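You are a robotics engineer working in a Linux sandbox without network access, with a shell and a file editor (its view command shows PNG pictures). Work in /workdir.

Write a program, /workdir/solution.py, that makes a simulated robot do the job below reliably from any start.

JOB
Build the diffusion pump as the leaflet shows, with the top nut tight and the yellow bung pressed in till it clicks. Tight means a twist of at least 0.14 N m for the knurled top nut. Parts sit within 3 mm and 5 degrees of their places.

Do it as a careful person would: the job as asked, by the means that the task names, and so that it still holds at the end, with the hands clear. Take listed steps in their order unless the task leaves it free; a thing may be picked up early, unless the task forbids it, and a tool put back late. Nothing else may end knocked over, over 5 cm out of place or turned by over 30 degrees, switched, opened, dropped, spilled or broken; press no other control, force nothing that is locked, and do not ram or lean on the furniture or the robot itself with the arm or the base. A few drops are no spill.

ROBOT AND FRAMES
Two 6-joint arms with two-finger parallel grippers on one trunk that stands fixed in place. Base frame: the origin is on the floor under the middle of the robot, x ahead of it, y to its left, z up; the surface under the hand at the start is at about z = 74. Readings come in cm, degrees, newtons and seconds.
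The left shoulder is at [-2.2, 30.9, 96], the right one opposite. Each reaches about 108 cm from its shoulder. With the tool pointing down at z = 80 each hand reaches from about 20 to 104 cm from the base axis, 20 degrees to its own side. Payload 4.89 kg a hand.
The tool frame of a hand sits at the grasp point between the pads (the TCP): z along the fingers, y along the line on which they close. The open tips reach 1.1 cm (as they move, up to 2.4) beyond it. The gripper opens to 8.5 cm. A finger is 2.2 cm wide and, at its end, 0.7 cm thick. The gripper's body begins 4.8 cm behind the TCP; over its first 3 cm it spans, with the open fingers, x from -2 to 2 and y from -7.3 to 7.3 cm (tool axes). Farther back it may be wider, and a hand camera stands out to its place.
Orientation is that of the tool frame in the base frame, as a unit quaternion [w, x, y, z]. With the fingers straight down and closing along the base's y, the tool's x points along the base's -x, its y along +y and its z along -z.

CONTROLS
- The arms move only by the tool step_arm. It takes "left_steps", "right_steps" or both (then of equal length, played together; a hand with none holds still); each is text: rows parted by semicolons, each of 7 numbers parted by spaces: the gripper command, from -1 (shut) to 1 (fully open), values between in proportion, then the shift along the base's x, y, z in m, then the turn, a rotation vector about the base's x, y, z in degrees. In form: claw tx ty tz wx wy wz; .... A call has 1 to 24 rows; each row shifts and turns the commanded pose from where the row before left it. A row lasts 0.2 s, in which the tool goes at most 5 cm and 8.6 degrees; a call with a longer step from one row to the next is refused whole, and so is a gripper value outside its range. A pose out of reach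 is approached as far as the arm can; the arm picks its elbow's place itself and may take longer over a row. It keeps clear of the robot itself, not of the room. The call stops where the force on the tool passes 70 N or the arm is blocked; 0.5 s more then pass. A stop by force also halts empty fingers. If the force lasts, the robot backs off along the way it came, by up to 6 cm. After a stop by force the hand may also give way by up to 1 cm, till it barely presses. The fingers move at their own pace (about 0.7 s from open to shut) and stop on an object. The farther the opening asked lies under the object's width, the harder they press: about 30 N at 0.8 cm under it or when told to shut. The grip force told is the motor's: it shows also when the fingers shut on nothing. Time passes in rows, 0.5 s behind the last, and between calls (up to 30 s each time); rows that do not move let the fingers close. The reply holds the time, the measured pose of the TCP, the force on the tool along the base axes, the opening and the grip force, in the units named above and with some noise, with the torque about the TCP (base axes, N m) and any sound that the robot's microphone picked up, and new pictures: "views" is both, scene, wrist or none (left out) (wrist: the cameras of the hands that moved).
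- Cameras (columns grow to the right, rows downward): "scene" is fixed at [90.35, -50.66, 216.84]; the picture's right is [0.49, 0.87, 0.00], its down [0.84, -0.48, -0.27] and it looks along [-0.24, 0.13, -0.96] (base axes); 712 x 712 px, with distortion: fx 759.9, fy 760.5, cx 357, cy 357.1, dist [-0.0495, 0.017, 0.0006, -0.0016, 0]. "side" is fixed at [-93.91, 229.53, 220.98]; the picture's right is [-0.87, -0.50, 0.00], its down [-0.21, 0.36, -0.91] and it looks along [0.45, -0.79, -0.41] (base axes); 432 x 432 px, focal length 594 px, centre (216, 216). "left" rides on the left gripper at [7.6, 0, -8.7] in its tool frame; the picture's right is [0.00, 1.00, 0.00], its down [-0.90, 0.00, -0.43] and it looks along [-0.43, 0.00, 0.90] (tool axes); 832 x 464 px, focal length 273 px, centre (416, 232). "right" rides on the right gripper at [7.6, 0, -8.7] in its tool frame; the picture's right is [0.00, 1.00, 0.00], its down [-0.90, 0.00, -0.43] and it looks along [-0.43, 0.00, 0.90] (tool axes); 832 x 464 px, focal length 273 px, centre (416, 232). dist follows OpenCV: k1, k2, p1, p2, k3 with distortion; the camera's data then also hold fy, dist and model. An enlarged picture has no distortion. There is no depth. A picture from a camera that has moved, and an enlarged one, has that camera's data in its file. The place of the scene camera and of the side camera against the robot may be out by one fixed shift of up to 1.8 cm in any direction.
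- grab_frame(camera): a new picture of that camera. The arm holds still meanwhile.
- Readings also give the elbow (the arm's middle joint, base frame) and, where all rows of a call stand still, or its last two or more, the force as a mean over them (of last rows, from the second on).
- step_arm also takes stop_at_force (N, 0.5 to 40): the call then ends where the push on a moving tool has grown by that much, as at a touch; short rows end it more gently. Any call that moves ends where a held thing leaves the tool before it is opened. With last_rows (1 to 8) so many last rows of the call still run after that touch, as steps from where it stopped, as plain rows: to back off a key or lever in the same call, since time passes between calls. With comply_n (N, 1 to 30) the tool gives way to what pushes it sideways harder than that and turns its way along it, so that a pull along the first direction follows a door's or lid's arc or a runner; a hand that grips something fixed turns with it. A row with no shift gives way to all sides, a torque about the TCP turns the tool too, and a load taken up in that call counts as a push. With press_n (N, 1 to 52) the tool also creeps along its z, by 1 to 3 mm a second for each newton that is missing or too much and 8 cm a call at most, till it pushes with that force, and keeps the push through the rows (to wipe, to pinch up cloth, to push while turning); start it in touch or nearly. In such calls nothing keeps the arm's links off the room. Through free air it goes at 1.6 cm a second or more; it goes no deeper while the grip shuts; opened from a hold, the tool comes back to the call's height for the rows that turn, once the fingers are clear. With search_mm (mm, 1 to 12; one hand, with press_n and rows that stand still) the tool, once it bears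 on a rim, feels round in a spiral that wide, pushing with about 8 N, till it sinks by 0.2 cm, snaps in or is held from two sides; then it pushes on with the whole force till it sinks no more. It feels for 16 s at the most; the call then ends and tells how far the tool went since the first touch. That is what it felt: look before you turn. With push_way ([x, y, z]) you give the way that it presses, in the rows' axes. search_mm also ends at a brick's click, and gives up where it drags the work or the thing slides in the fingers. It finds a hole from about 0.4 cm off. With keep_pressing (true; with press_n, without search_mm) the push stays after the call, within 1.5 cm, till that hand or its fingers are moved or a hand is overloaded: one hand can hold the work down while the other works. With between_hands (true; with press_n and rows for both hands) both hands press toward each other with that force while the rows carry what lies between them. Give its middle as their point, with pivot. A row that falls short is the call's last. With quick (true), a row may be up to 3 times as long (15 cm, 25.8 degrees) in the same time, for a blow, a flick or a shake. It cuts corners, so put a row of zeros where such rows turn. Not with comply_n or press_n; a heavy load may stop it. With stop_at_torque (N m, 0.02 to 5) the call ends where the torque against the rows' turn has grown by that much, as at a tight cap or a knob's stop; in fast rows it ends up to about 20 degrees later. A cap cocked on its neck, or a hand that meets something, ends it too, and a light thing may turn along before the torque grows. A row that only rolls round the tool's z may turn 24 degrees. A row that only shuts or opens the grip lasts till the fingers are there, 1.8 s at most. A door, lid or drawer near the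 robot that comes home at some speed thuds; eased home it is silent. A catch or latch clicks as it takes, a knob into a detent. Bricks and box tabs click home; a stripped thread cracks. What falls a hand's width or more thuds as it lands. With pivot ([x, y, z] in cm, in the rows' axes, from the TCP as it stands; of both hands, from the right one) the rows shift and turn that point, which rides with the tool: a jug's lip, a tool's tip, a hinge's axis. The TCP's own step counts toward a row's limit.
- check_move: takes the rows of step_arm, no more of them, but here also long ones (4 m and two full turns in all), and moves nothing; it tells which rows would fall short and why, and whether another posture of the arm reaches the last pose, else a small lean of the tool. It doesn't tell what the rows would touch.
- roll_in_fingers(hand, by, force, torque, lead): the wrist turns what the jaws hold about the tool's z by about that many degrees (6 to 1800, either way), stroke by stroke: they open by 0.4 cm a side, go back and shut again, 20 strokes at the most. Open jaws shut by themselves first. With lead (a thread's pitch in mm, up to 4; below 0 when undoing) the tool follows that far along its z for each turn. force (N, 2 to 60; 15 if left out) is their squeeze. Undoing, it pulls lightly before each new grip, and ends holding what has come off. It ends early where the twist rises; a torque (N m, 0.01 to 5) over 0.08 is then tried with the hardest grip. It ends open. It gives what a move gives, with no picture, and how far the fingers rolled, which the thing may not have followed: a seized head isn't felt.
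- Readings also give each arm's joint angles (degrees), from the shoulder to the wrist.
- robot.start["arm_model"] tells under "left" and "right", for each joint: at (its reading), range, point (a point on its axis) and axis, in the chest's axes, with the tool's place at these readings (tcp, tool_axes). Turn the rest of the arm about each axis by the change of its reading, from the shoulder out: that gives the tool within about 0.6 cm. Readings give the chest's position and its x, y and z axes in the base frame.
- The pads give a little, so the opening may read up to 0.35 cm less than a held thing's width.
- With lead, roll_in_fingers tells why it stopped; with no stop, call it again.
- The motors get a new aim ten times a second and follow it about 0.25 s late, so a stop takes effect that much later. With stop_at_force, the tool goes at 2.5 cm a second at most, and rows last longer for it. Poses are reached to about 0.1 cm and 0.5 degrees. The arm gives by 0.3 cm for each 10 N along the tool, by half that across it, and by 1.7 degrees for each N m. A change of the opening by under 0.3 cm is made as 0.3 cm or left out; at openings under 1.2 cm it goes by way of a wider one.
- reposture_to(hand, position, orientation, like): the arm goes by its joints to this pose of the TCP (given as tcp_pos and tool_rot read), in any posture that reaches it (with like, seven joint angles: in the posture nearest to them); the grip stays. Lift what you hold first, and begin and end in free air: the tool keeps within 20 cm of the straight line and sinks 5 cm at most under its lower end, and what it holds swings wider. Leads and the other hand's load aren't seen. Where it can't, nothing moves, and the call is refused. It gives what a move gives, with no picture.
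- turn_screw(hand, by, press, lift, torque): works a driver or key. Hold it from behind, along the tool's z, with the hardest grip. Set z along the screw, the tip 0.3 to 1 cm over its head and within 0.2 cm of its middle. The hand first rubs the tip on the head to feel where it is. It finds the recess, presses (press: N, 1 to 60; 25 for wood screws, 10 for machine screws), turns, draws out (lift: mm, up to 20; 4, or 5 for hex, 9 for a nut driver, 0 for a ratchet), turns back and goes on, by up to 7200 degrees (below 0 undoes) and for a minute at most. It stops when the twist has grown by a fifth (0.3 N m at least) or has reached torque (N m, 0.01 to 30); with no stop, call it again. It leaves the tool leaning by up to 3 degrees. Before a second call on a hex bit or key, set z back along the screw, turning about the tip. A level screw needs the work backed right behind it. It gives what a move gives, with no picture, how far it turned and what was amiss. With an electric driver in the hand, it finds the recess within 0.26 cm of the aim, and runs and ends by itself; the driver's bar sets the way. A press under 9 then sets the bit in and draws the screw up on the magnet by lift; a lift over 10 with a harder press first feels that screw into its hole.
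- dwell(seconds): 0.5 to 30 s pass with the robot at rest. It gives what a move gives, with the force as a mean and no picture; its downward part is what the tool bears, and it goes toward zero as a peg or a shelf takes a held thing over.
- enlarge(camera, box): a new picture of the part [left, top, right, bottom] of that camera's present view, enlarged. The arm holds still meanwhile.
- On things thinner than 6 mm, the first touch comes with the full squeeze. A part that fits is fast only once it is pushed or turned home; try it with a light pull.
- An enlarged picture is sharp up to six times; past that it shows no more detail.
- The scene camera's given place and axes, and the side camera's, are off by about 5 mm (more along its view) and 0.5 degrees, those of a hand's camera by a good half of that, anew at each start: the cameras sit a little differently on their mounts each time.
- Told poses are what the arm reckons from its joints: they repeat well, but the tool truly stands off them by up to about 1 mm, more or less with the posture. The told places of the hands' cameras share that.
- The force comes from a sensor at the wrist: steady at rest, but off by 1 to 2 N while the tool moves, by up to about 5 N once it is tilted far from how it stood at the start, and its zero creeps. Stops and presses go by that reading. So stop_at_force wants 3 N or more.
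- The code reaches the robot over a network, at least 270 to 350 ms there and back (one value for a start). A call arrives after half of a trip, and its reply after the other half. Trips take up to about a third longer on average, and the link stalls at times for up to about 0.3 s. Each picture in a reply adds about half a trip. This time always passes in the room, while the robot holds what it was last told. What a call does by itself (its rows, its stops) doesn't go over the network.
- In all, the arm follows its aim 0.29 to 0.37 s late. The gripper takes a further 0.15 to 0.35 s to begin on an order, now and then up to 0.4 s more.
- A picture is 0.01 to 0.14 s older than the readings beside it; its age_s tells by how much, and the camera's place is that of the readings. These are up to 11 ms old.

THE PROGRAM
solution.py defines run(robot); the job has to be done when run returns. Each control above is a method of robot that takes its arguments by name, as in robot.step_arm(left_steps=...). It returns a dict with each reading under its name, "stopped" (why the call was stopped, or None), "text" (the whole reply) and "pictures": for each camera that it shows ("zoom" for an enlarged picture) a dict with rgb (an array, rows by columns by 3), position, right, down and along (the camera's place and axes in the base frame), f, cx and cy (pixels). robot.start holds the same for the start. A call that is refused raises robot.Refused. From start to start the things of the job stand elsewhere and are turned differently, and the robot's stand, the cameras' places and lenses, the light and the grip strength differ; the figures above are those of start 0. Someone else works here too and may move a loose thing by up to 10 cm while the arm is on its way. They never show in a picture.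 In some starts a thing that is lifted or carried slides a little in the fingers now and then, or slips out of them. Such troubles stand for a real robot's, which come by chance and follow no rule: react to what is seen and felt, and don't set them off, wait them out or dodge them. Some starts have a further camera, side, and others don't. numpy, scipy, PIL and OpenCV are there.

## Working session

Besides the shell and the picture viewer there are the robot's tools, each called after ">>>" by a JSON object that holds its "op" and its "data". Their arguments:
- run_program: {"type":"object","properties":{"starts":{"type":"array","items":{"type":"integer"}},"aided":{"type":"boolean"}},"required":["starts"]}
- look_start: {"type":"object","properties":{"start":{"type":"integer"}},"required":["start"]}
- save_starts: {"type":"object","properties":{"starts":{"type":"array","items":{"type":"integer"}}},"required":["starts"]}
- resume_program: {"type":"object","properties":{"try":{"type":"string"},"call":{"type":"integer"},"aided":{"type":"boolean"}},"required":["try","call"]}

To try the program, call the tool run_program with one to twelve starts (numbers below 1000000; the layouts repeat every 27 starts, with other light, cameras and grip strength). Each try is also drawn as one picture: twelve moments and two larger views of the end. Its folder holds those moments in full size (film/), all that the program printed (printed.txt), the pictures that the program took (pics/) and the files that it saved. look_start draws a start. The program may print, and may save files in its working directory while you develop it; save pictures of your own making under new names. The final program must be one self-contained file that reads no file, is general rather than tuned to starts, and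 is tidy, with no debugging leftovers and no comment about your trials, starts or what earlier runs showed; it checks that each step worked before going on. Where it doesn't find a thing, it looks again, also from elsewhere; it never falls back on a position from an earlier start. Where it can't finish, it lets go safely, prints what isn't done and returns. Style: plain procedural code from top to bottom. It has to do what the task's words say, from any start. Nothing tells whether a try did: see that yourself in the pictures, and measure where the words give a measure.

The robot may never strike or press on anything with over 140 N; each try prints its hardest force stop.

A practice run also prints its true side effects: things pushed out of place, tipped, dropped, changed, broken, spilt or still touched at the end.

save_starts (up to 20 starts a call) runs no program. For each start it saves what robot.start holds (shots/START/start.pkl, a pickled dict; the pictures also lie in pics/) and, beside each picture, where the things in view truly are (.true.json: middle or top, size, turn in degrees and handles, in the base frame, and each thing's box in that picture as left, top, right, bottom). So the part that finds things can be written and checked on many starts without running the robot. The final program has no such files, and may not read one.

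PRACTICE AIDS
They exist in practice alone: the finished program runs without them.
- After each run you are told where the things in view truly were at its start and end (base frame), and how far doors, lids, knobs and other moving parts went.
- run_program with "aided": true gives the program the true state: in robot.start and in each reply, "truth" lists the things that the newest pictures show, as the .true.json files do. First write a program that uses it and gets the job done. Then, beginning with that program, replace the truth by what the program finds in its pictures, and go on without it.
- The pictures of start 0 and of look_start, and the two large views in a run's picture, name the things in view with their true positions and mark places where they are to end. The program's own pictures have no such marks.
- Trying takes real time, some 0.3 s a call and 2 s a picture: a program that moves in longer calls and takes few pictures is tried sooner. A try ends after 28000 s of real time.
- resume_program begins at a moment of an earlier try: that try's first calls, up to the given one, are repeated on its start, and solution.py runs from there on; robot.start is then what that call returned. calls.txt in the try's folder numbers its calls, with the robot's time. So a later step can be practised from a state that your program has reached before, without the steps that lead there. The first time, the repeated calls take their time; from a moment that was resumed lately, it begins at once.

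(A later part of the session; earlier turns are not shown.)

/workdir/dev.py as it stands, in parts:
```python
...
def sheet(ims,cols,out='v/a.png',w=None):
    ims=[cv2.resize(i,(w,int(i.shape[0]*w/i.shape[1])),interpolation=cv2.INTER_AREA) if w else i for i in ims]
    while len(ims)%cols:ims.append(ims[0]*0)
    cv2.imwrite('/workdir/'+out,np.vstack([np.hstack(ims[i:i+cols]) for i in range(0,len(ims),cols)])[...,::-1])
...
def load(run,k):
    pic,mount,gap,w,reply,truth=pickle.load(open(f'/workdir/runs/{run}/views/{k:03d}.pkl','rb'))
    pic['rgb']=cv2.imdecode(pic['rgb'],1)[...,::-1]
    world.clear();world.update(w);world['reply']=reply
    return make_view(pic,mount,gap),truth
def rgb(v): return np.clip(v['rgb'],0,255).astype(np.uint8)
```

View /workdir/v/a.png

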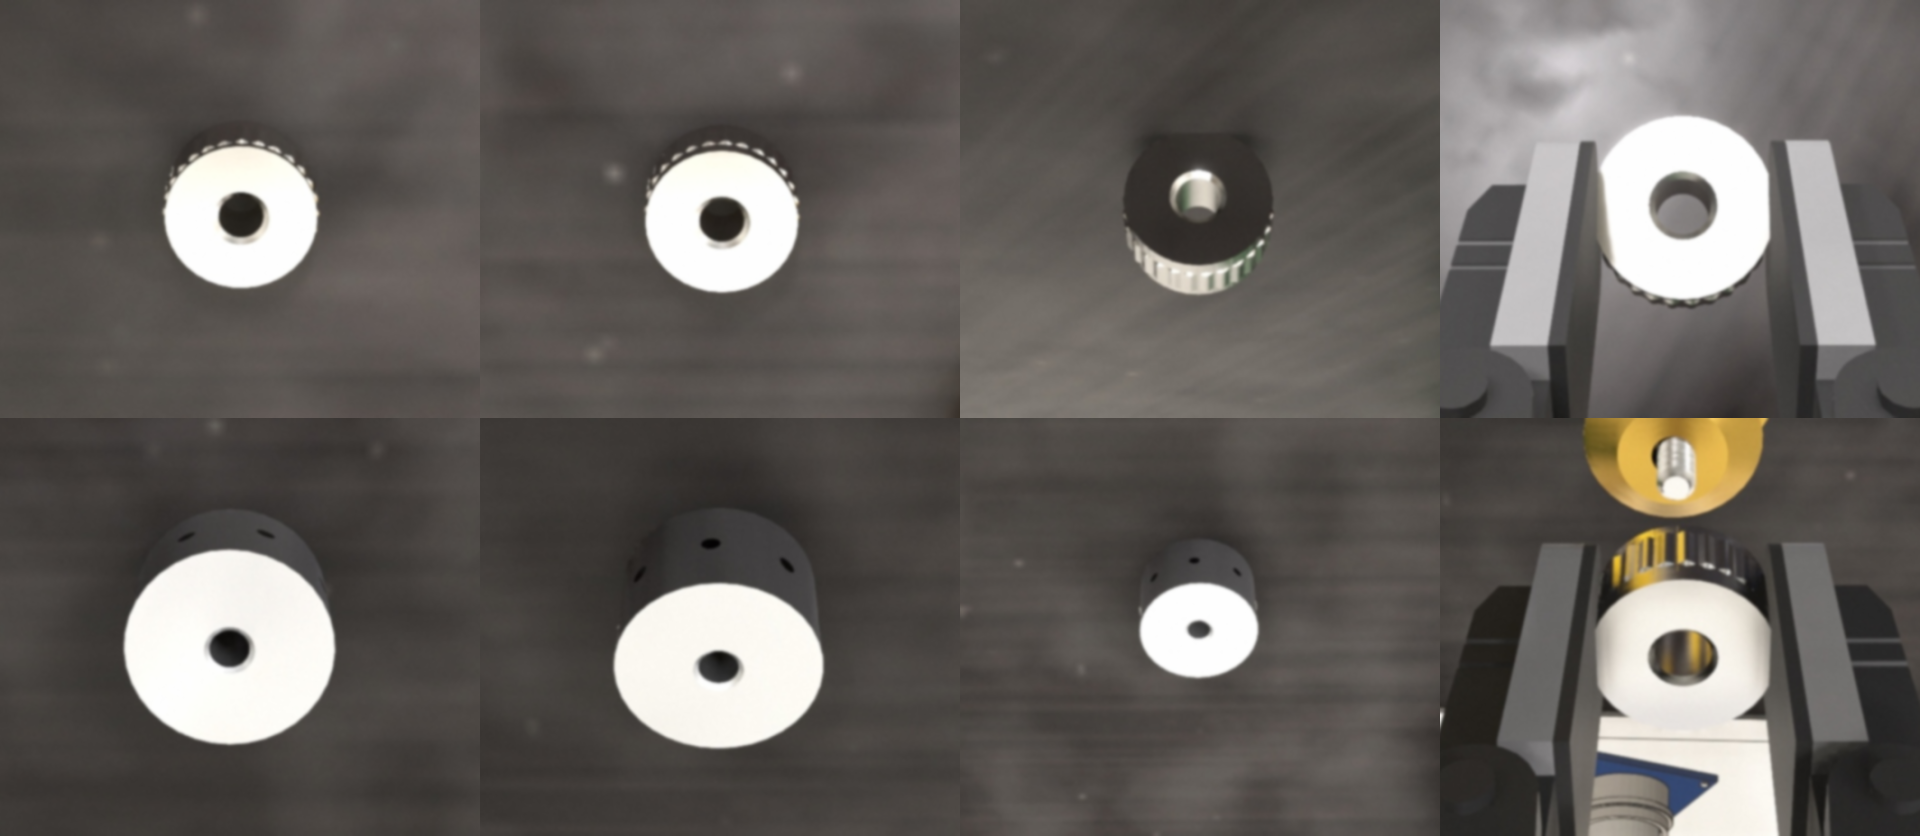

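```bash
cd /workdir && for f in runs/*/log.txt; do a=$(grep "held top nut" $f | tail -1 | sed 's/.*TRUE//'); b=$(grep "lowered top nut" $f | head -1 | cut -d']' -f2,3 | cut -c20-70); c=$(grep -c "rose to the torque" $f); d=$(grep -B1 "lowered top nut" $f | head -1 | grep -c FORCE); [ -n "$b" ] && echo "$f |$a |$b | stop $d torque $c"; done
```

```text
runs/009_start0/log.txt | [66.6, -30.9, 91.4] 1 gap 2.16 |[ 66.51 -30.97  87.32] 87.3 [0.6, 0.0, -0.1 | stop 0 torque 1
runs/010_start1/log.txt | [71.7, -31.0, 91.4] 0 gap 2.16 |[ 71.6  -30.96  87.3 ] 87.3 [0.5, 0.5, -0.2 | stop 1 torque 1
runs/010_start3/log.txt | [76.6, -30.9, 91.4] 0 gap 2.21 |[ 76.63 -30.94  87.3 ] 87.3 [0.1, -0.5, 0.1 | stop 1 torque 1
runs/010_start6/log.txt | [66.6, -31.1, 91.4] 1 gap 2.08 |[ 66.59 -30.98  87.33] 87.3 [-0.3, 0.3, 0.6 | stop 1 torque 1
runs/010_start7/log.txt | [76.7, -31.0, 91.4] 1 gap 2.21 |[ 76.53 -31.01  87.31] 87.3 [0.1, -0.3, 0.9 | stop 1 torque 1
runs/010_start8/log.txt | [86.6, -30.9, 91.4] 0 gap 2.16 |[ 86.57 -31.01  87.43] 87.3 [-0.2, 0.1, 0.3 | stop 1 torque 1
runs/011_start12/log.txt | [71.6, -30.9, 91.4] 0 gap 2.11 |[ 71.62 -30.94  87.29] 87.3 [0.4, 0.1, -0.6 | stop 1 torque 1
runs/011_start13/log.txt | [71.7, -36.0, 91.4] 0 gap 2.2 |[ 71.63 -35.93  87.3 ] 87.3 [0.3, 1.3, 0.9 | stop 1 torque 1
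runs/011_start2/log.txt | [66.6, -30.9, 91.4] 0 gap 2.2 |[ 66.64 -30.99  87.3 ] 87.3 [0.1, 0.3, 0.1 | stop 1 torque 1
runs/011_start27/log.txt | [66.7, -31.1, 91.4] 0 gap 2.16 |[ 66.64 -31.16  87.32] 87.3 [0.1, 0.4, 0.9 | stop 1 torque 1
runs/011_start28/log.txt | [71.5, -31.0, 91.4] 0 gap 2.16 |[ 71.64 -30.98  87.3 ] 87.3 [0.1, -0.8, 0.4 | stop 1 torque 1
runs/011_start30/log.txt | [76.6, -31.1, 91.5] 1 gap 2.16 |[ 76.61 -31.03  87.32] 87.3 [0.1, -0.6, 1.1 | stop 1 torque 1
runs/011_start35/log.txt | [86.6, -31.0, 91.4] 1 gap 2.16 |[ 86.71 -31.19  87.34] 87.3 [0.0, 0.0, 0.0 | stop 1 torque 1
runs/011_start4/log.txt | [71.7, -30.9, 91.4] 0 gap 2.16 |[ 71.55 -30.81  87.32] 87.3 [-0.7, -0.7, 0.3 | stop 1 torque 1
runs/011_start9/log.txt | [66.7, -31.1, 91.4] 1 gap 2.13 |[ 66.62 -31.04  87.28] 87.3 [-0.1, -0.3, 1.4 | stop 1 torque 1
runs/013_start5/log.txt | [71.7, -36.0, 91.4] 0 gap 2.2 |[ 71.57 -35.96  87.28] 87.3 [-0.8, -0.1, 1.1 | stop 1 torque 1
runs/014_start3/log.txt | [76.6, -31.0, 91.5] 0 gap 2.16 |[ 76.6  -30.91  87.28] 87.3 [0.4, -0.7, 0.9 | stop 1 torque 1
runs/016_start1/log.txt | [71.7, -31.0, 91.5] 0 gap 2.16 |[ 71.57 -30.99  87.31] 87.3 [0.8, 1.0, -0.4 | stop 1 torque 1
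runs/017_start2/log.txt | [66.6, -30.9, 91.4] 0 gap 2.16 |[ 66.64 -30.9   87.3 ] 87.3 [-0.2, -0.1, 0.9 | stop 1 torque 1
runs/017_start4/log.txt | [71.6, -30.9, 91.4] 180 gap 2.16 |[ 71.56 -30.83  87.04] 87.3 [-0.6, -0.6, -0.5 | stop 0 torque 0
runs/017_start7/log.txt | [76.6, -31.1, 91.3] 1 gap 2.15 |[ 76.6  -31.04  87.33] 87.3 [0.8, -0.5, 2.1 | stop 1 torque 1
```

```bash
cd /workdir && grep -n "DROP barrel" runs/017_start7/log.txt; awk '/DROP barrel/{f=1} f' runs/017_start7/log.txt | cut -c1-260 | head -60
```

```text
321:[666 1663] >> DROP barrel [ 67.36  -6.31 103.5   38.05  13.05] TRUE [79.7, 7.2, 77.3] 90
[666 1663] >> DROP barrel [ 67.36  -6.31 103.5   38.05  13.05] TRUE [79.7, 7.2, 77.3] 90
[666 1663] >> barrel: let go by the harness
[667 1668] look [ 67.38  -6.31 106.02   0.46   0.12] True
[669 1668]   recognise right [79.7   7.21 77.3 ] barrel v172 barrel:0.75 barrel:0.63 barrel:0.2 [79.77  7.22 77.3 ] [0.66 0.75 0.  ] TRUE [79.7, 7.2, 77.3] 90
[669 1668] grip barrel (np.float64(212.3466374447426), 'right', array([82.14,  9.9 , 78.5 , 48.47, 15.  ]), np.float64(8.24))
[669 1668] grip barrel (np.float64(212.3466374447426), 'right', array([82.14,  9.9 , 78.5 , 48.47, 15.  ]), np.float64(8.24))
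[673 1675]   recognise right [79.77  7.22 77.3 ] barrel v174 barrel:0.54 barrel:0.1 [79.54  7.12 77.3 ] [ 0.68  0.74 -0.  ] TRUE [79.7, 7.2, 77.3] 90
[677 1688]   shut right barrel [81.92  9.81 78.48 47.66 15.19] 5.81 (array([ 9.76,  0.  , -1.47]), array([-0.97, -0.  ,  0.26]))
[681 1697]   held barrel [ 10.67   0.01 -10.04] tilt 100.0 v175 barrel:0.02 barrel:0.02 barrel:0.42 mid [80.83 -2.92 86.27] TRUE [79.4, -0.3, 84.2] 25 gap 5.68
[683 1700]     step_arm stopped in row 3 (right hand): FORCE [] [77.6, 2.92, 85.98] [0.4, 1.1, -1.7] [0.0, 0.03, 0.0] 5.68
[685 1706] >> set down right [ 78.44   1.49  94.92 120.04  10.12]
[685 1706] grip barrel (np.float64(88.48806611213503), 'right', array([ 77.05,   3.7 ,  78.18, -59.88,  45.  ]), np.float64(8.2))
[685 1706] grip barrel (np.float64(88.48806611213503), 'right', array([ 77.05,   3.7 ,  78.18, -59.88,  45.  ]), np.float64(8.2))
[690 1716]   recognise right [76.9   9.37 75.2 ] None v177 bung:0.1
[691 1716]   recognise right [79.61 -0.72 77.3 ] None v178 barrel:0.37 barrel:0.18
[691 1716] >> barrel: it is not where it was
[692 1722] look [ 71.37  -0.68 104.84   0.1   14.93] True
[694 1722]   recognise right [74.34  9.63 77.3 ] barrel v180 barrel:0.78 barrel:0.61 barrel:0.1 [74.46  9.7  77.3 ] [-0.49  0.87  0.  ] TRUE [74.5, 9.8, 77.3] 90
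[694 1722] grip barrel (np.float64(178.59679728644215), 'left', array([ 71.98,  14.17,  78.18, -60.97,  45.  ]), np.float64(8.2))
[694 1722] grip barrel (np.float64(178.59679728644215), 'left', array([ 71.98,  14.17,  78.18, -60.97,  45.  ]), np.float64(8.2))
[698 1735] >> left camera [0.25 0.13 0.01 0.   0.   0.  ] v181 barrel:0.78 barrel:0.76
[700 1735]   recognise left [74.46  9.7  77.3 ] barrel v183 barrel:0.77 barrel:0.34 [74.42  9.68 77.3 ] [ 0.47 -0.88 -0.  ] TRUE [74.5, 9.8, 77.3] 90
[700 1735] grip barrel (np.float64(94.3263100063357), 'right', array([ 76.84,   5.18,  78.18, 118.26,  45.  ]), np.float64(8.2))
[705 1749]   recognise right [79.98 -1.87 75.2 ] None v185 bung:0.06
[706 1749]   recognise right [74.42  9.68 77.3 ] barrel v186 barrel:0.71 barrel:0.46 [74.6   9.59 77.3 ] [-0.49  0.87 -0.  ] TRUE [74.5, 9.8, 77.3] 90
[706 1749] grip barrel (np.float64(178.591461698892), 'left', array([ 72.11,  14.05,  78.18, -60.91,  45.  ]), np.float64(8.2))
[711 1763]   recognise left [74.6   9.59 77.3 ] barrel v188 barrel:0.75 barrel:0.23 [74.5   9.69 77.3 ] [ 0.48 -0.88 -0.  ] TRUE [74.5, 9.8, 77.3] 90
[711 1763] grip barrel (np.float64(94.3882174328726), 'right', array([ 76.96,   5.22,  78.18, 118.88,  45.  ]), np.float64(8.2))
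[716 1776]   recognise right [80.38 -1.91 75.2 ] None v190 bung:0.05
[717 1776]   recognise right [74.5   9.69 77.3 ] None v191 barrel:0.73 barrel:0.44
[717 1776] >> barrel: it is not where it was
[718 1784] look [ 66.29   9.66 104.8    0.    14.93] True
[720 1784]   recognise right [74.36  9.64 77.3 ] barrel v193 barrel:0.65 barrel:0.61 barrel:0.14 [74.31  9.62 77.3 ] [-0.48  0.88  0.  ] TRUE [74.5, 9.8, 77.3] 90
[720 1784] grip barrel (np.float64(178.61227030845984), 'left', array([ 71.85,  14.09,  78.18, -61.12,  45.  ]), np.float64(8.2))
[720 1784] grip barrel (np.float64(178.61227030845984), 'left', array([ 71.85,  14.09,  78.18, -61.12,  45.  ]), np.float64(8.2))
[725 1796]   recognise left [74.31  9.62 77.3 ] barrel v195 barrel:0.75 barrel:0.24 [74.5   9.67 77.3 ] [ 0.48 -0.88 -0.  ] TRUE [74.5, 9.8, 77.3] 90
[725 1796] grip barrel (np.float64(128.61596117206278), 'right', array([ 76.96,   5.2 ,  78.18, -61.16, -45.  ]), np.float64(8.2))
[730 1809]   recognise right [61.58 -8.9  75.2 ] None v197 bung:0.06
[731 1809]   recognise right [74.5   9.67 77.3 ] barrel v198 barrel:0.6 barrel:0.11 [74.44  9.53 77.3 ] [-0.46  0.89  0.  ] TRUE [74.5, 9.8, 77.3] 90
[731 1809] grip barrel (np.float64(178.77609338561288), 'left', array([ 72.11,  14.07,  78.18, -62.76,  45.  ]), np.float64(8.2))
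[736 1823]   recognise left [74.44  9.53 77.3 ] barrel v200 barrel:0.75 barrel:0.3 [74.43  9.65 77.3 ] [ 0.47 -0.88 -0.  ] TRUE [74.5, 9.8, 77.3] 90
[736 1823] grip barrel (np.float64(128.7024799378575), 'right', array([ 76.82,   5.14,  78.18, -62.02, -45.  ]), np.float64(8.2))
[741 1835]   recognise right [61.61 -8.9  75.2 ] None v202 bung:0.04
[742 1835]   recognise right [74.43  9.65 77.3 ] barrel v203 barrel:0.56 barrel:0.1 [74.42  9.51 77.3 ] [-0.45  0.89 -0.  ] TRUE [74.5, 9.8, 77.3] 90
[742 1835] >> barrel: it does not keep its place
[742 1835] grip barrel (np.float64(178.8003117114774), 'left', array([ 72.1 ,  14.06,  78.18, -63.  ,  45.  ]), np.float64(8.2))
[742 1835] grip barrel (np.float64(178.8003117114774), 'left', array([ 72.1 ,  14.06,  78.18, -63.  ,  45.  ]), np.float64(8.2))
[747 1849]   recognise left [74.42  9.51 77.3 ] barrel v205 barrel:0.74 barrel:0.26 [74.39  9.64 77.3 ] [ 0.47 -0.89  0.  ] TRUE [74.5, 9.8, 77.3] 90
[747 1849] grip barrel (np.float64(128.7287339459178), 'right', array([ 76.76,   5.12,  78.18, -62.29, -45.  ]), np.float64(8.2))
[752 1861]   recognise right [61.56 -8.94 75.2 ] None v207 bung:0.06
[753 1861]   recognise right [74.39  9.64 77.3 ] barrel v208 barrel:0.58 barrel:0.1 [74.46  9.53 77.3 ] [-0.46  0.89  0.  ] TRUE [74.5, 9.8, 77.3] 90
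[753 1861] grip barrel (np.float64(178.78284457704183), 'left', array([ 72.13,  14.08,  78.18, -62.83,  45.  ]), np.float64(8.2))
[758 1874]   recognise left [74.46  9.53 77.3 ] barrel v210 barrel:0.73 barrel:0.34 [74.53  9.71 77.3 ] [ 0.49 -0.87  0.  ] TRUE [74.5, 9.8, 77.3] 90
[758 1874] grip barrel (np.float64(128.5722873011713), 'right', array([ 77.03,   5.26,  78.18, -60.72, -45.  ]), np.float64(8.2))
[763 1887]   recognise right [61.57 -8.85 75.2 ] None v212 bung:0.07
[764 1887]   recognise right [74.53  9.71 77.3 ] barrel v213 barrel:0.64 barrel:0.11 [74.42  9.57 77.3 ] [-0.46  0.89  0.  ] TRUE [74.5, 9.8, 77.3] 90
[764 1887] >> barrel: it does not keep its place
[764 1887] grip barrel (np.float64(178.7621852583735), 'left', array([ 72.07,  14.11,  78.18, -62.62,  45.  ]), np.float64(8.2))
[764 1887] grip barrel (np.float64(178.7621852583735), 'left', array([ 72.07,  14.11,  78.18, -62.62,  45.  ]), np.float64(8.2))
[769 1901]   recognise left [74.42  9.57 77.3 ] barrel v215 barrel:0.77 barrel:0.26 [74.44  9.67 77.3 ] [ 0.47 -0.88 -0.  ] TRUE [74.5, 9.8, 77.3] 90
```

```bash
cd /workdir && awk '/DROP medium chimney/{f=1} f' runs/017_start13/log.txt | grep -v "look \|None v" | cut -c1-280 | head -70
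```

```text
[267 546] >> DROP medium chimney [ 71.62 -27.06  91.05  12.72  47.45] TRUE [67.7, -33.1, 75.9] 90
[267 546] >> medium chimney: let go by the harness
[293 607] >> perch medium chimney [ 71.68 -35.93  74.  ] 9.0 [95, 96, 97, 98] 0.56 (array([ 67.79, -32.7 ,  75.75]), array([-0.59, -0.78, -0.21])) TRUE [67.7, -33.1, 75.9] 90 v98 medium chimney:0.56 medium chimney:0.56 medium chimney:0.52
[302 640] >> perch medium chimney [ 55.97 -24.21  75.2 ] 3.0 [99, 100, 101, 102] 0.0 None TRUE [67.7, -33.1, 75.9] 90 v102 medium chimney:0.21 medium chimney:0.21 medium chimney:0.21
[331 708] >> perch medium chimney [ 71.68 -35.93  74.  ] 9.0 [112, 113, 114, 115] 0.57 (array([ 67.77, -32.67,  75.72]), array([-0.59, -0.78, -0.21])) TRUE [67.7, -33.1, 75.9] 90 v115 medium chimney:0.57 medium chimney:0.53 medium chimney:0.53
[340 740] >> perch medium chimney [ 55.68 -22.73  75.2 ] 3.0 [116, 117, 118, 119] 0.0 None TRUE [67.7, -33.1, 75.9] 90 v119 medium chimney:0.2 medium chimney:0.2 medium chimney:0.19
[340 740] grip barrel (np.float64(0.0), 'right', array([ 57.53, -18.07,  85.35,   0.  ,   0.  ]), np.float64(8.2))
[344 748]   recognise right [ 57.53 -18.07  80.2 ] barrel v121 barrel:0.85 [ 57.57 -18.    80.2 ] [0. 0. 1.] TRUE [57.5, -18.0, 80.2] 0
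[348 759]   shut right barrel [ 57.54 -18.    85.35  -0.11   0.34] 5.72 (array([ 0.04,  0.  , 11.34]), array([-0.01,  0.  , -1.  ]))
[352 766]   held barrel [ 0.02  0.01 -0.01] tilt 0.3 v122 barrel:0.76 barrel:0.74 barrel:0.78 mid [ 68.76 -20.8   91.72] TRUE [68.7, -20.8, 91.7] 0 gap 5.72
[355 772]     step_arm stopped in row 15 (right hand): FORCE [] [68.64, -20.88, 85.36] [0.4, 0.6, -1.9] [-0.08, 0.02, 0.01] 5.72
[357 780] >> set down right [ 68.64 -20.87  94.33 -15.06  -0.11]
[382 837] >> perch medium chimney [ 71.68 -35.93  74.  ] 9.0 [131, 132, 133, 134] 0.58 (array([ 67.65, -32.96,  76.25]), array([ 0.75, -0.66,  0.05])) TRUE [67.7, -33.1, 75.9] 90 v134 medium chimney:0.58 medium chimney:0.58 medium chimney:0.58
[410 908] >> perch medium chimney [ 71.68 -35.93  74.  ] 9.0 [146, 147, 148, 149] 0.62 (array([ 67.93, -32.87,  76.05]), array([-0.61, -0.76, -0.2 ])) TRUE [67.7, -33.1, 75.9] 90 v149 medium chimney:0.62 medium chimney:0.61 medium chimney:0.6
[410 908] grip medium chimney (np.float64(257.7688089776462), 'right', array([ 67.58, -32.59,  77.72, -38.63,  15.  ]), np.float64(4.6))
[410 908] grip medium chimney (np.float64(257.7688089776462), 'right', array([ 67.58, -32.59,  77.72, -38.63,  15.  ]), np.float64(4.6))
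[415 926] >> medium chimney: it is not where it was
[440 984] >> perch medium chimney [ 71.68 -35.93  74.  ] 9.0 [160, 161, 162, 163] 0.6 (array([ 67.59, -32.94,  76.17]), array([ 0.78, -0.62, -0.01])) TRUE [67.7, -33.1, 75.9] 90 v163 medium chimney:0.6 medium chimney:0.57 medium chimney:0.56
[465 1054] >> perch medium chimney [ 71.68 -35.93  74.  ] 9.0 [172, 173, 174, 175] 0.61 (array([ 67.78, -32.66,  75.62]), array([-0.58, -0.79, -0.21])) TRUE [67.7, -33.1, 75.9] 90 v175 medium chimney:0.61 medium chimney:0.61 medium chimney:0.53
[465 1054] grip medium chimney (np.float64(300.9035783275781), 'right', array([ 67.42, -32.4 ,  77.28, -36.39,  15.  ]), np.float64(4.6))
[465 1054] grip medium chimney (np.float64(300.9035783275781), 'right', array([ 67.42, -32.4 ,  77.28, -36.39,  15.  ]), np.float64(4.6))
[470 1071] >> medium chimney: it is not where it was
[495 1128] >> perch medium chimney [ 71.68 -35.93  74.  ] 9.0 [186, 187, 188, 189] 0.6 (array([ 67.77, -32.67,  75.65]), array([-0.59, -0.78, -0.21])) TRUE [67.7, -33.1, 75.9] 90 v189 medium chimney:0.6 medium chimney:0.57 medium chimney:0.5
[495 1128] grip medium chimney (np.float64(339.4476242838679), 'right', array([ 67.42, -32.4 ,  77.31, -37.17,  15.  ]), np.float64(4.6))
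[495 1128] grip medium chimney (np.float64(339.4476242838679), 'right', array([ 67.42, -32.4 ,  77.31, -37.17,  15.  ]), np.float64(4.6))
[500 1145] >> medium chimney: it is not where it was
[525 1203] >> perch medium chimney [ 71.68 -35.93  74.  ] 9.0 [200, 201, 202, 203] 0.58 (array([ 67.79, -32.64,  75.59]), array([-0.58, -0.78, -0.21])) TRUE [67.7, -33.1, 75.9] 90 v203 medium chimney:0.58 medium chimney:0.57 medium chimney:0.53
[551 1274] >> perch medium chimney [ 71.68 -35.93  74.  ] 9.0 [212, 213, 214, 215] 0.63 (array([ 67.78, -32.66,  75.66]), array([-0.58, -0.78, -0.21])) TRUE [67.7, -33.1, 75.9] 90 v215 medium chimney:0.63 medium chimney:0.54 medium chimney:0.51
[551 1274] grip medium chimney (np.float64(349.0978524912854), 'left', array([ 67.42, -32.4 ,  77.32, -36.66,  15.  ]), np.float64(4.6))
[551 1274] grip medium chimney (np.float64(349.0978524912854), 'left', array([ 67.42, -32.4 ,  77.32, -36.66,  15.  ]), np.float64(4.6))
[556 1298] >> left camera [0. 0. 0. 0. 0. 0.] v216 medium chimney:0.31 medium chimney:0.28
[558 1298] >> medium chimney: it is not where it was
[585 1365] >> perch medium chimney [ 71.68 -35.93  74.  ] 9.0 [227, 228, 229, 230] 0.62 (array([ 67.66, -32.97,  76.25]), array([-0.75,  0.66, -0.06])) TRUE [67.7, -33.1, 75.9] 90 v230 medium chimney:0.62 medium chimney:0.58 medium chimney:0.53
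[585 1365] grip medium chimney (np.float64(222.51526722155455), 'right', array([ 67.1 , -32.48,  77.88, -41.11,  15.  ]), np.float64(5.0))
[585 1365] grip medium chimney (np.float64(222.51526722155455), 'right', array([ 67.1 , -32.48,  77.88, -41.11,  15.  ]), np.float64(5.0))
[590 1382] >> medium chimney: it is not where it was
[615 1440] >> perch medium chimney [ 71.68 -35.93  74.  ] 9.0 [241, 242, 243, 244] 0.59 (array([ 67.66, -32.96,  76.26]), array([-0.75,  0.66, -0.05])) TRUE [67.7, -33.1, 75.9] 90 v244 medium chimney:0.59 medium chimney:0.59 medium chimney:0.57
[641 1511] >> perch medium chimney [ 71.68 -35.93  74.  ] 9.0 [253, 254, 255, 256] 0.59 (array([ 67.78, -32.67,  75.68]), array([-0.58, -0.78, -0.21])) TRUE [67.7, -33.1, 75.9] 90 v256 medium chimney:0.59 medium chimney:0.56 medium chimney:0.55
[641 1511] grip barrel (np.float64(0.0), 'right', array([ 68.74, -20.85,  85.35,   0.  ,   0.  ]), np.float64(8.2))
[645 1528]   recognise right [ 68.74 -20.85  80.2 ] barrel v258 barrel:0.84 [ 68.63 -20.86  80.2 ] [0. 0. 1.] TRUE [68.6, -20.9, 80.2] 0
[649 1539]   shut right barrel [ 68.56 -20.86  85.35  -0.    -0.23] 5.8 (array([-0.11, -0.  , 11.33]), array([ 0.,  0., -1.]))
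[653 1546]   held barrel [-0.15 -0.04 -0.02] tilt -0.2 v259 barrel:0.72 barrel:0.76 barrel:0.75 mid [ 71.86 -20.79  91.73] TRUE [71.8, -20.8, 91.7] 0 gap 5.8
[656 1551]     step_arm stopped in row 16 (right hand): FORCE [] [71.65, -20.83, 85.35] [1.2, 1.0, -3.8] [-0.14, 0.14, 0.04] 5.8
[658 1560] >> set down right [ 71.69 -20.79  94.35  14.93  -0.39]
[683 1616] >> perch medium chimney [ 71.68 -35.93  74.  ] 9.0 [268, 269, 270, 271] 0.6 (array([ 67.78, -32.64,  75.58]), array([-0.59, -0.78, -0.21])) TRUE [67.7, -33.1, 75.9] 90 v271 medium chimney:0.6 medium chimney:0.6 medium chimney:0.6
[709 1685] >> perch medium chimney [ 71.68 -35.93  74.  ] 9.0 [281, 282, 283, 284] 0.63 (array([ 67.65, -32.97,  76.16]), array([ 0.74, -0.67,  0.06])) TRUE [67.7, -33.1, 75.9] 90 v284 medium chimney:0.63 medium chimney:0.63 medium chimney:0.6
[709 1685] grip medium chimney (np.float64(285.27249697020784), 'right', array([ 67.24, -32.6 ,  77.82, 137.95, -30.  ]), np.float64(5.0))
[709 1685] grip medium chimney (np.float64(285.27249697020784), 'right', array([ 67.24, -32.6 ,  77.82, 137.95, -30.  ]), np.float64(5.0))
[714 1706]   recognise right [ 67.65 -32.97  76.16] medium chimney v286 medium chimney:0.38 medium chimney:0.36 small skirt:0.18 [ 67.54 -32.98  76.16] [ 0.74 -0.67  0.06] TRUE [67.7, -33.1, 75.9] 90
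[721 1723]   recognise right [ 67.54 -32.98  76.16] medium chimney v287 medium chimney:0.62 medium chimney:0.52 medium chimney:0.19 [ 67.8  -32.83  76.16] [ 0.74 -0.67  0.06] TRUE [67.7, -33.0, 75.9] 90
[730 1746] >> perch medium chimney [ 67.54 -32.98  74.  ] 3.0 [288, 289, 290, 291] 0.38 (array([ 67.63, -32.92,  76.09]), array([ 0.75, -0.67,  0.02])) TRUE [67.7, -33.0, 75.9] 90 v291 medium chimney:0.38 medium chimney:0.33 medium chimney:0.31
[730 1746] >> medium chimney: the fingers shut to 2.2 cm, which is not its width
[730 1746] grip medium chimney (np.float64(320.91592391032367), 'right', array([ 67.39, -32.46,  77.82, 137.95, -30.  ]), np.float64(5.0))
[730 1746] grip medium chimney (np.float64(320.91592391032367), 'right', array([ 67.39, -32.46,  77.82, 137.95, -30.  ]), np.float64(5.0))
[735 1760]   recognise right [ 67.8  -32.83  76.16] medium chimney v293 medium chimney:0.62 medium chimney:0.51 top nut:0.19 [ 67.8  -32.84  76.16] [ 0.74 -0.67  0.06] TRUE [67.7, -33.0, 75.9] 90
[742 1776]   recognise right [ 67.8  -32.84  76.16] medium chimney v294 medium chimney:0.62 medium chimney:0.52 small chimney:0.26 [ 67.65 -32.73  76.16] [ 0.74 -0.67  0.06] TRUE [67.9, -32.8, 75.9] 90
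[751 1799] >> perch medium chimney [ 67.8  -32.84  74.  ] 3.0 [295, 296, 298] 0.42 (array([ 67.87, -32.73,  76.09]), array([-0.79,  0.62, -0.04])) TRUE [67.9, -32.8, 75.9] 90 v298 medium chimney:0.42 medium chimney:0.38 medium chimney:0.35
[751 1799] >> medium chimney: the fingers shut to 2.2 cm, which is not its width
[751 1799] grip medium chimney (np.float64(353.8304080183205), 'right', array([ 67.25, -32.36,  77.82, 137.95, -30.  ]), np.float64(5.0))
[751 1799] grip medium chimney (np.float64(353.8304080183205), 'right', array([ 67.25, -32.36,  77.82, 137.95, -30.  ]), np.float64(5.0))
[756 1813]   recognise right [ 67.65 -32.73  76.16] medium chimney v300 medium chimney:0.61 medium chimney:0.44 small chimney:0.26 [ 67.67 -32.72  76.16] [ 0.74 -0.67  0.06] TRUE [67.9, -32.8, 75.9] 90
[763 1828]   recognise right [ 67.67 -32.72  76.16] medium chimney v301 medium chimney:0.54 medium chimney:0.41 small chimney:0.22 [ 67.58 -32.82  76.16] [ 0.74 -0.67  0.06] TRUE [67.8, -32.9, 75.9] 90
[772 1854] >> perch medium chimney [ 67.67 -32.72  74.  ] 3.0 [302, 303, 304, 305] 0.33 (array([ 67.64, -32.71,  76.06]), array([-0.59, -0.81, -0.02])) TRUE [67.8, -32.9, 75.9] 90 v305 medium chimney:0.33 medium chimney:0.32 medium chimney:0.3
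[772 1854] >> medium chimney: the fingers shut to 2.2 cm, which is not its width
[772 1854] grip medium chimney (np.float64(392.47587057022105), 'left', array([ 67.47, -32.72,  77.82, -42.05,  15.  ]), np.float64(5.0))
[772 1854] grip medium chimney (np.float64(392.47587057022105), 'left', array([ 67.47, -32.72,  77.82, -42.05,  15.  ]), np.float64(5.0))
[777 1870] >> left camera [0. 0. 0. 0. 0. 0.] v306 medium chimney:0.27 medium chimney:0.27
[779 1870] >> medium chimney: it is not where it was
[806 1936] >> perch medium chimney [ 71.68 -35.93  74.  ] 9.0 [317, 318, 319, 320] 0.56 (array([ 67.86, -32.52,  75.7 ]), array([-0.6 , -0.77, -0.22])) TRUE [67.8, -32.9, 75.9] 90 v320 medium chimney:0.56 medium chimney:0.52 medium chimney:0.52
[833 2008] >> perch medium chimney [ 71.68 -35.93  74.  ] 9.0 [330, 331, 332, 333] 0.62 (array([ 67.76, -32.85,  76.25]), array([ 0.75, -0.66,  0.07])) TRUE [67.8, -32.9, 75.9] 90 v333 medium chimney:0.62 medium chimney:0.62 medium chimney:0.58
```

```bash
cd /workdir && cat > t22.py <<'E'
from dev import *
ims=[]
for k in (95,96,97,98,286,293):
    v,t=load('017_start13',k); ims.append(rgb(v))
for k in (174,175,183,186,195,198):
    v,t=load('017_start7',k); ims.append(rgb(v))
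sheet(ims,3,'v/a.png',w=640)
E
python3 t22.py; for f in runs/0{09,10,11,12,13,14,15,16,17}*/log.txt; do grep -A8 "slipped out" $f | grep -m3 "slipped\|recognise.*TRUE\|perch" | cut -c1-60,100-250 | sed "s|^|$(dirname $f | cut -c6-) |"; done | head -90
```

```text
011_start10 [133 263] >> medium skirt: it slipped out of the fingers
011_start10 [136 265]   recognise right [ 63.94 -30.11  75.2 ] cold cap m skirt:0.38 [ 63.87 -30.1   74.  ] TRUE [65.0, -46.6, 74.8] 0
011_start10 [137 265]   recognise right [ 64.99 -46.58  75.2 ] cold cap um skirt:0.15 [ 65.02 -46.65  74.  ] TRUE [65.0, -46.6, 74.8] 0
011_start11 [68 122] >> large chimney: it slipped out of the fingers
011_start11 [71 124]   recognise right [ 69.9  -10.31  75.2 ] large chim:0.56 top nut:0.28 [ 69.64 -10.31  74.  ] TRUE [69.7, -10.3, 75.2] 0
011_start11 [75 130]   recognise right [ 69.64 -10.31  75.2 ] large chimy:0.29 medium chimney:0.28 [ 69.63 -10.31  74.  ] TRUE [69.7, -10.3, 75.2] 0
011_start12 [207 397] >> top nut: it slipped out of the fingers
011_start12 [210 399]   recognise right [ 58.27 -57.55  75.2 ] top nut v [ 58.29 -57.51  74.  ] TRUE [58.2, -57.6, 74.6] 0
011_start12 [214 405]   recognise right [ 58.29 -57.51  74.6 ] top nut v[ 58.25 -57.52  74.  ] TRUE [58.2, -57.6, 74.6] 0
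011_start13 [232 450] >> small skirt: it slipped out of the fingers
011_start13 [235 455]   recognise right [ 71.77 -47.51  75.2 ] small skild cap:0.25 [ 71.89 -47.51  74.  ] TRUE [71.8, -47.6, 74.7] 0
011_start13 [242 464]   recognise right [ 71.89 -47.51  74.75] small skiop nut:0.24 [ 71.84 -47.53  74.  ] TRUE [71.8, -47.6, 74.7] 0
011_start27 [112 218] >> large skirt: it slipped out of the fingers
011_start27 [115 221]   recognise right [ 84.86 -68.76  75.2 ] large skiall chimney:0.25 [ 84.95 -68.89  74.  ] TRUE [85.0, -68.7, 74.7] 0
011_start27 [119 228]   recognise right [ 84.95 -68.89  74.75] large skill chimney:0.29 [ 84.97 -68.87  74.  ] TRUE [85.0, -68.7, 74.7] 0
011_start30 [143 280] >> medium skirt: it slipped out of the fingers
011_start30 [146 282]   recognise right [ 75.3  -46.43  75.2 ] medium sk:0.52 small skirt:0.38 [ 75.34 -46.43  74.  ] TRUE [75.3, -46.4, 74.7] 0
011_start30 [151 289]   recognise right [ 75.34 -46.43  74.75] medium sk:0.46 small skirt:0.41 [ 75.32 -46.44  74.  ] TRUE [75.3, -46.4, 74.7] 0
011_start35 [56 100] >> splash plate: it slipped out of the fingers
011_start35 [59 103]   recognise right [88.98 -7.43 75.2 ] splash plate 7 top nut:0.35 [89.11 -7.4  74.  ] TRUE [88.9, -7.3, 74.4] 0
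011_start35 [63 109]   recognise right [89.11 -7.4  74.45] splash plate 2 top nut:0.3 [89.05 -7.4  74.  ] TRUE [88.9, -7.3, 74.4] 0
011_start9 [159 319] >> small chimney: it slipped out of the fingers
011_start9 [162 322]   recognise right [76.84 -7.06 75.2 ] small chimnemall skirt:0.37 [76.66 -7.16 74.  ] TRUE [76.6, -7.1, 75.0] 0
011_start9 [166 328]   recognise right [76.66 -7.16 75.  ] small chimnemall skirt:0.28 [76.65 -7.14 74.  ] TRUE [76.6, -7.1, 75.0] 0
012_start3 [165 320] trouble top nut it slipped out of the fingers
012_start3 [169 325]   recognise right [ 86.51 -43.24  75.2 ] top nut vum chimney:0.3 [ 86.54 -43.1   74.  ] TRUE [86.5, -43.3, 74.6] 0
012_start3 [170 325]   recognise right [ 86.83 -69.86  74.8 ] cold cap um skirt:0.16 [ 86.82 -69.72  74.  ] TRUE [86.8, -69.8, 74.8] 0
012_start7 [39 69] >> splash plate: it slipped out of the fingers
012_start7 [42 72]   recognise right [ 63.18 -14.03  75.2 ] splash platrge skirt:0.34 [ 63.25 -14.05  74.  ] TRUE [63.3, -14.0, 74.4] 0
012_start7 [46 78]   recognise right [ 63.25 -14.05  74.45] splash plat.37 top nut:0.34 [ 63.21 -14.05  74.  ] TRUE [63.3, -14.0, 74.4] 0
013_start10 [47 80] >> splash plate: the splash plate slipped out of the
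013_start10 [50 83]   recognise right [60.01 -9.62 75.2 ] splash plate vop nut:0.31 [60.06 -9.61 74.45] [0. 0. 1.] TRUE [60.0, -9.6, 74.4] 0
013_start10 [55 90]   recognise right [60.06 -9.61 74.45] splash plate v top nut:0.34 [60.04 -9.6  74.45] [0. 0. 1.] TRUE [60.0, -9.6, 74.4] 0
013_start11 [45 78] >> splash plate: the splash plate slipped out of the
013_start11 [48 81]   recognise right [ 59.27 -10.63  75.2 ] splash plat8 top nut:0.28 [ 59.31 -10.63  74.45] [0. 0. 1.] TRUE [59.3, -10.6, 74.4] 0
013_start11 [52 88]   recognise right [ 59.31 -10.63  74.45] splash platall chimney:0.31 [ 59.27 -10.65  74.45] [0. 0. 1.] TRUE [59.3, -10.6, 74.4] 0
013_start5 [174 344] >> small skirt: the small skirt slipped out of the
013_start5 [177 347]   recognise right [ 60.28 -43.14  75.2 ] small skip nut:0.25 [ 60.41 -43.18  74.75] [0. 0. 1.] TRUE [60.4, -43.2, 74.7] 0
013_start5 [181 353]   recognise right [ 60.41 -43.18  74.75] small skiop nut:0.25 [ 60.38 -43.2   74.75] [0. 0. 1.] TRUE [60.4, -43.2, 74.7] 0
014_start13 [135 258] >> large skirt: the large skirt slipped out of the
014_start13 [138 260]   recognise right [ 52.26 -36.21  75.2 ] large skiall chimney:0.24 [ 52.32 -36.25  74.75] [0. 0. 1.] TRUE [52.2, -36.3, 74.7] 0
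014_start13 [142 267]   recognise right [ 52.32 -36.25  74.75] large ski.29 top nut:0.21 [ 52.31 -36.25  74.75] [0. 0. 1.] TRUE [52.2, -36.3, 74.7] 0
014_start3 [475 1036] >> small skirt: the small skirt slipped out of th
014_start3 [478 1039]   recognise right [ 72.37 -61.51  75.2 ] small sk top nut:0.26 [ 72.36 -61.78  74.75] [0. 0. 1.] TRUE [72.4, -61.8, 74.7] 0
014_start3 [483 1046]   recognise right [ 72.36 -61.78  74.75] small sk top nut:0.21 [ 72.4  -61.75  74.75] [0. 0. 1.] TRUE [72.4, -61.8, 74.7] 0
015_start7 [230 480] >> medium chimney: the medium chimney slipped out 
015_start7 [233 482]   recognise right [ 79.12 -12.25  75.2 ] medium chrt:0.24 small chimney:0.23 [ 78.98 -12.37  75.3 ] [-0.46  0.89  0.  ] TRUE [79.1, -12.3, 75.2] 90
015_start7 [238 493]   recognise right [ 78.98 -12.37  75.3 ] medium ch2 small chimney:0.2 [ 78.98 -12.23  75.3 ] [-0.46  0.89 -0.  ] TRUE [79.1, -12.3, 75.2] 90
017_start13 [249 512] >> medium chimney: the medium chimney slipped out 
017_start13 [252 514]   recognise right [ 71.87 -23.76  75.2 ] medium chrt:0.38 top nut:0.31 [ 71.68 -23.8   75.1 ] [0. 0. 1.] TRUE [71.6, -23.8, 75.1] 0
017_start13 [257 520]   recognise right [ 71.68 -23.8   75.1 ] medium chmney:0.3 top nut:0.28 [ 71.67 -23.79  75.1 ] [0. 0. 1.] TRUE [71.6, -23.8, 75.1] 0
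017_start7 [256 575] >> medium chimney: the medium chimney slipped out 
017_start7 [259 578]   recognise right [ 77.68 -15.4   75.2 ] medium chrt:0.22 top nut:0.21 [ 77.57 -15.44  75.21] [-0.73  0.68 -0.  ] TRUE [77.6, -15.3, 75.2] 90
017_start7 [265 586]   recognise right [ 77.57 -15.44  75.21] medium ch.21 cold cap:0.19 [ 77.51 -15.41  75.21] [-0.74  0.67  0.  ] TRUE [77.6, -15.3, 75.2] 90
```

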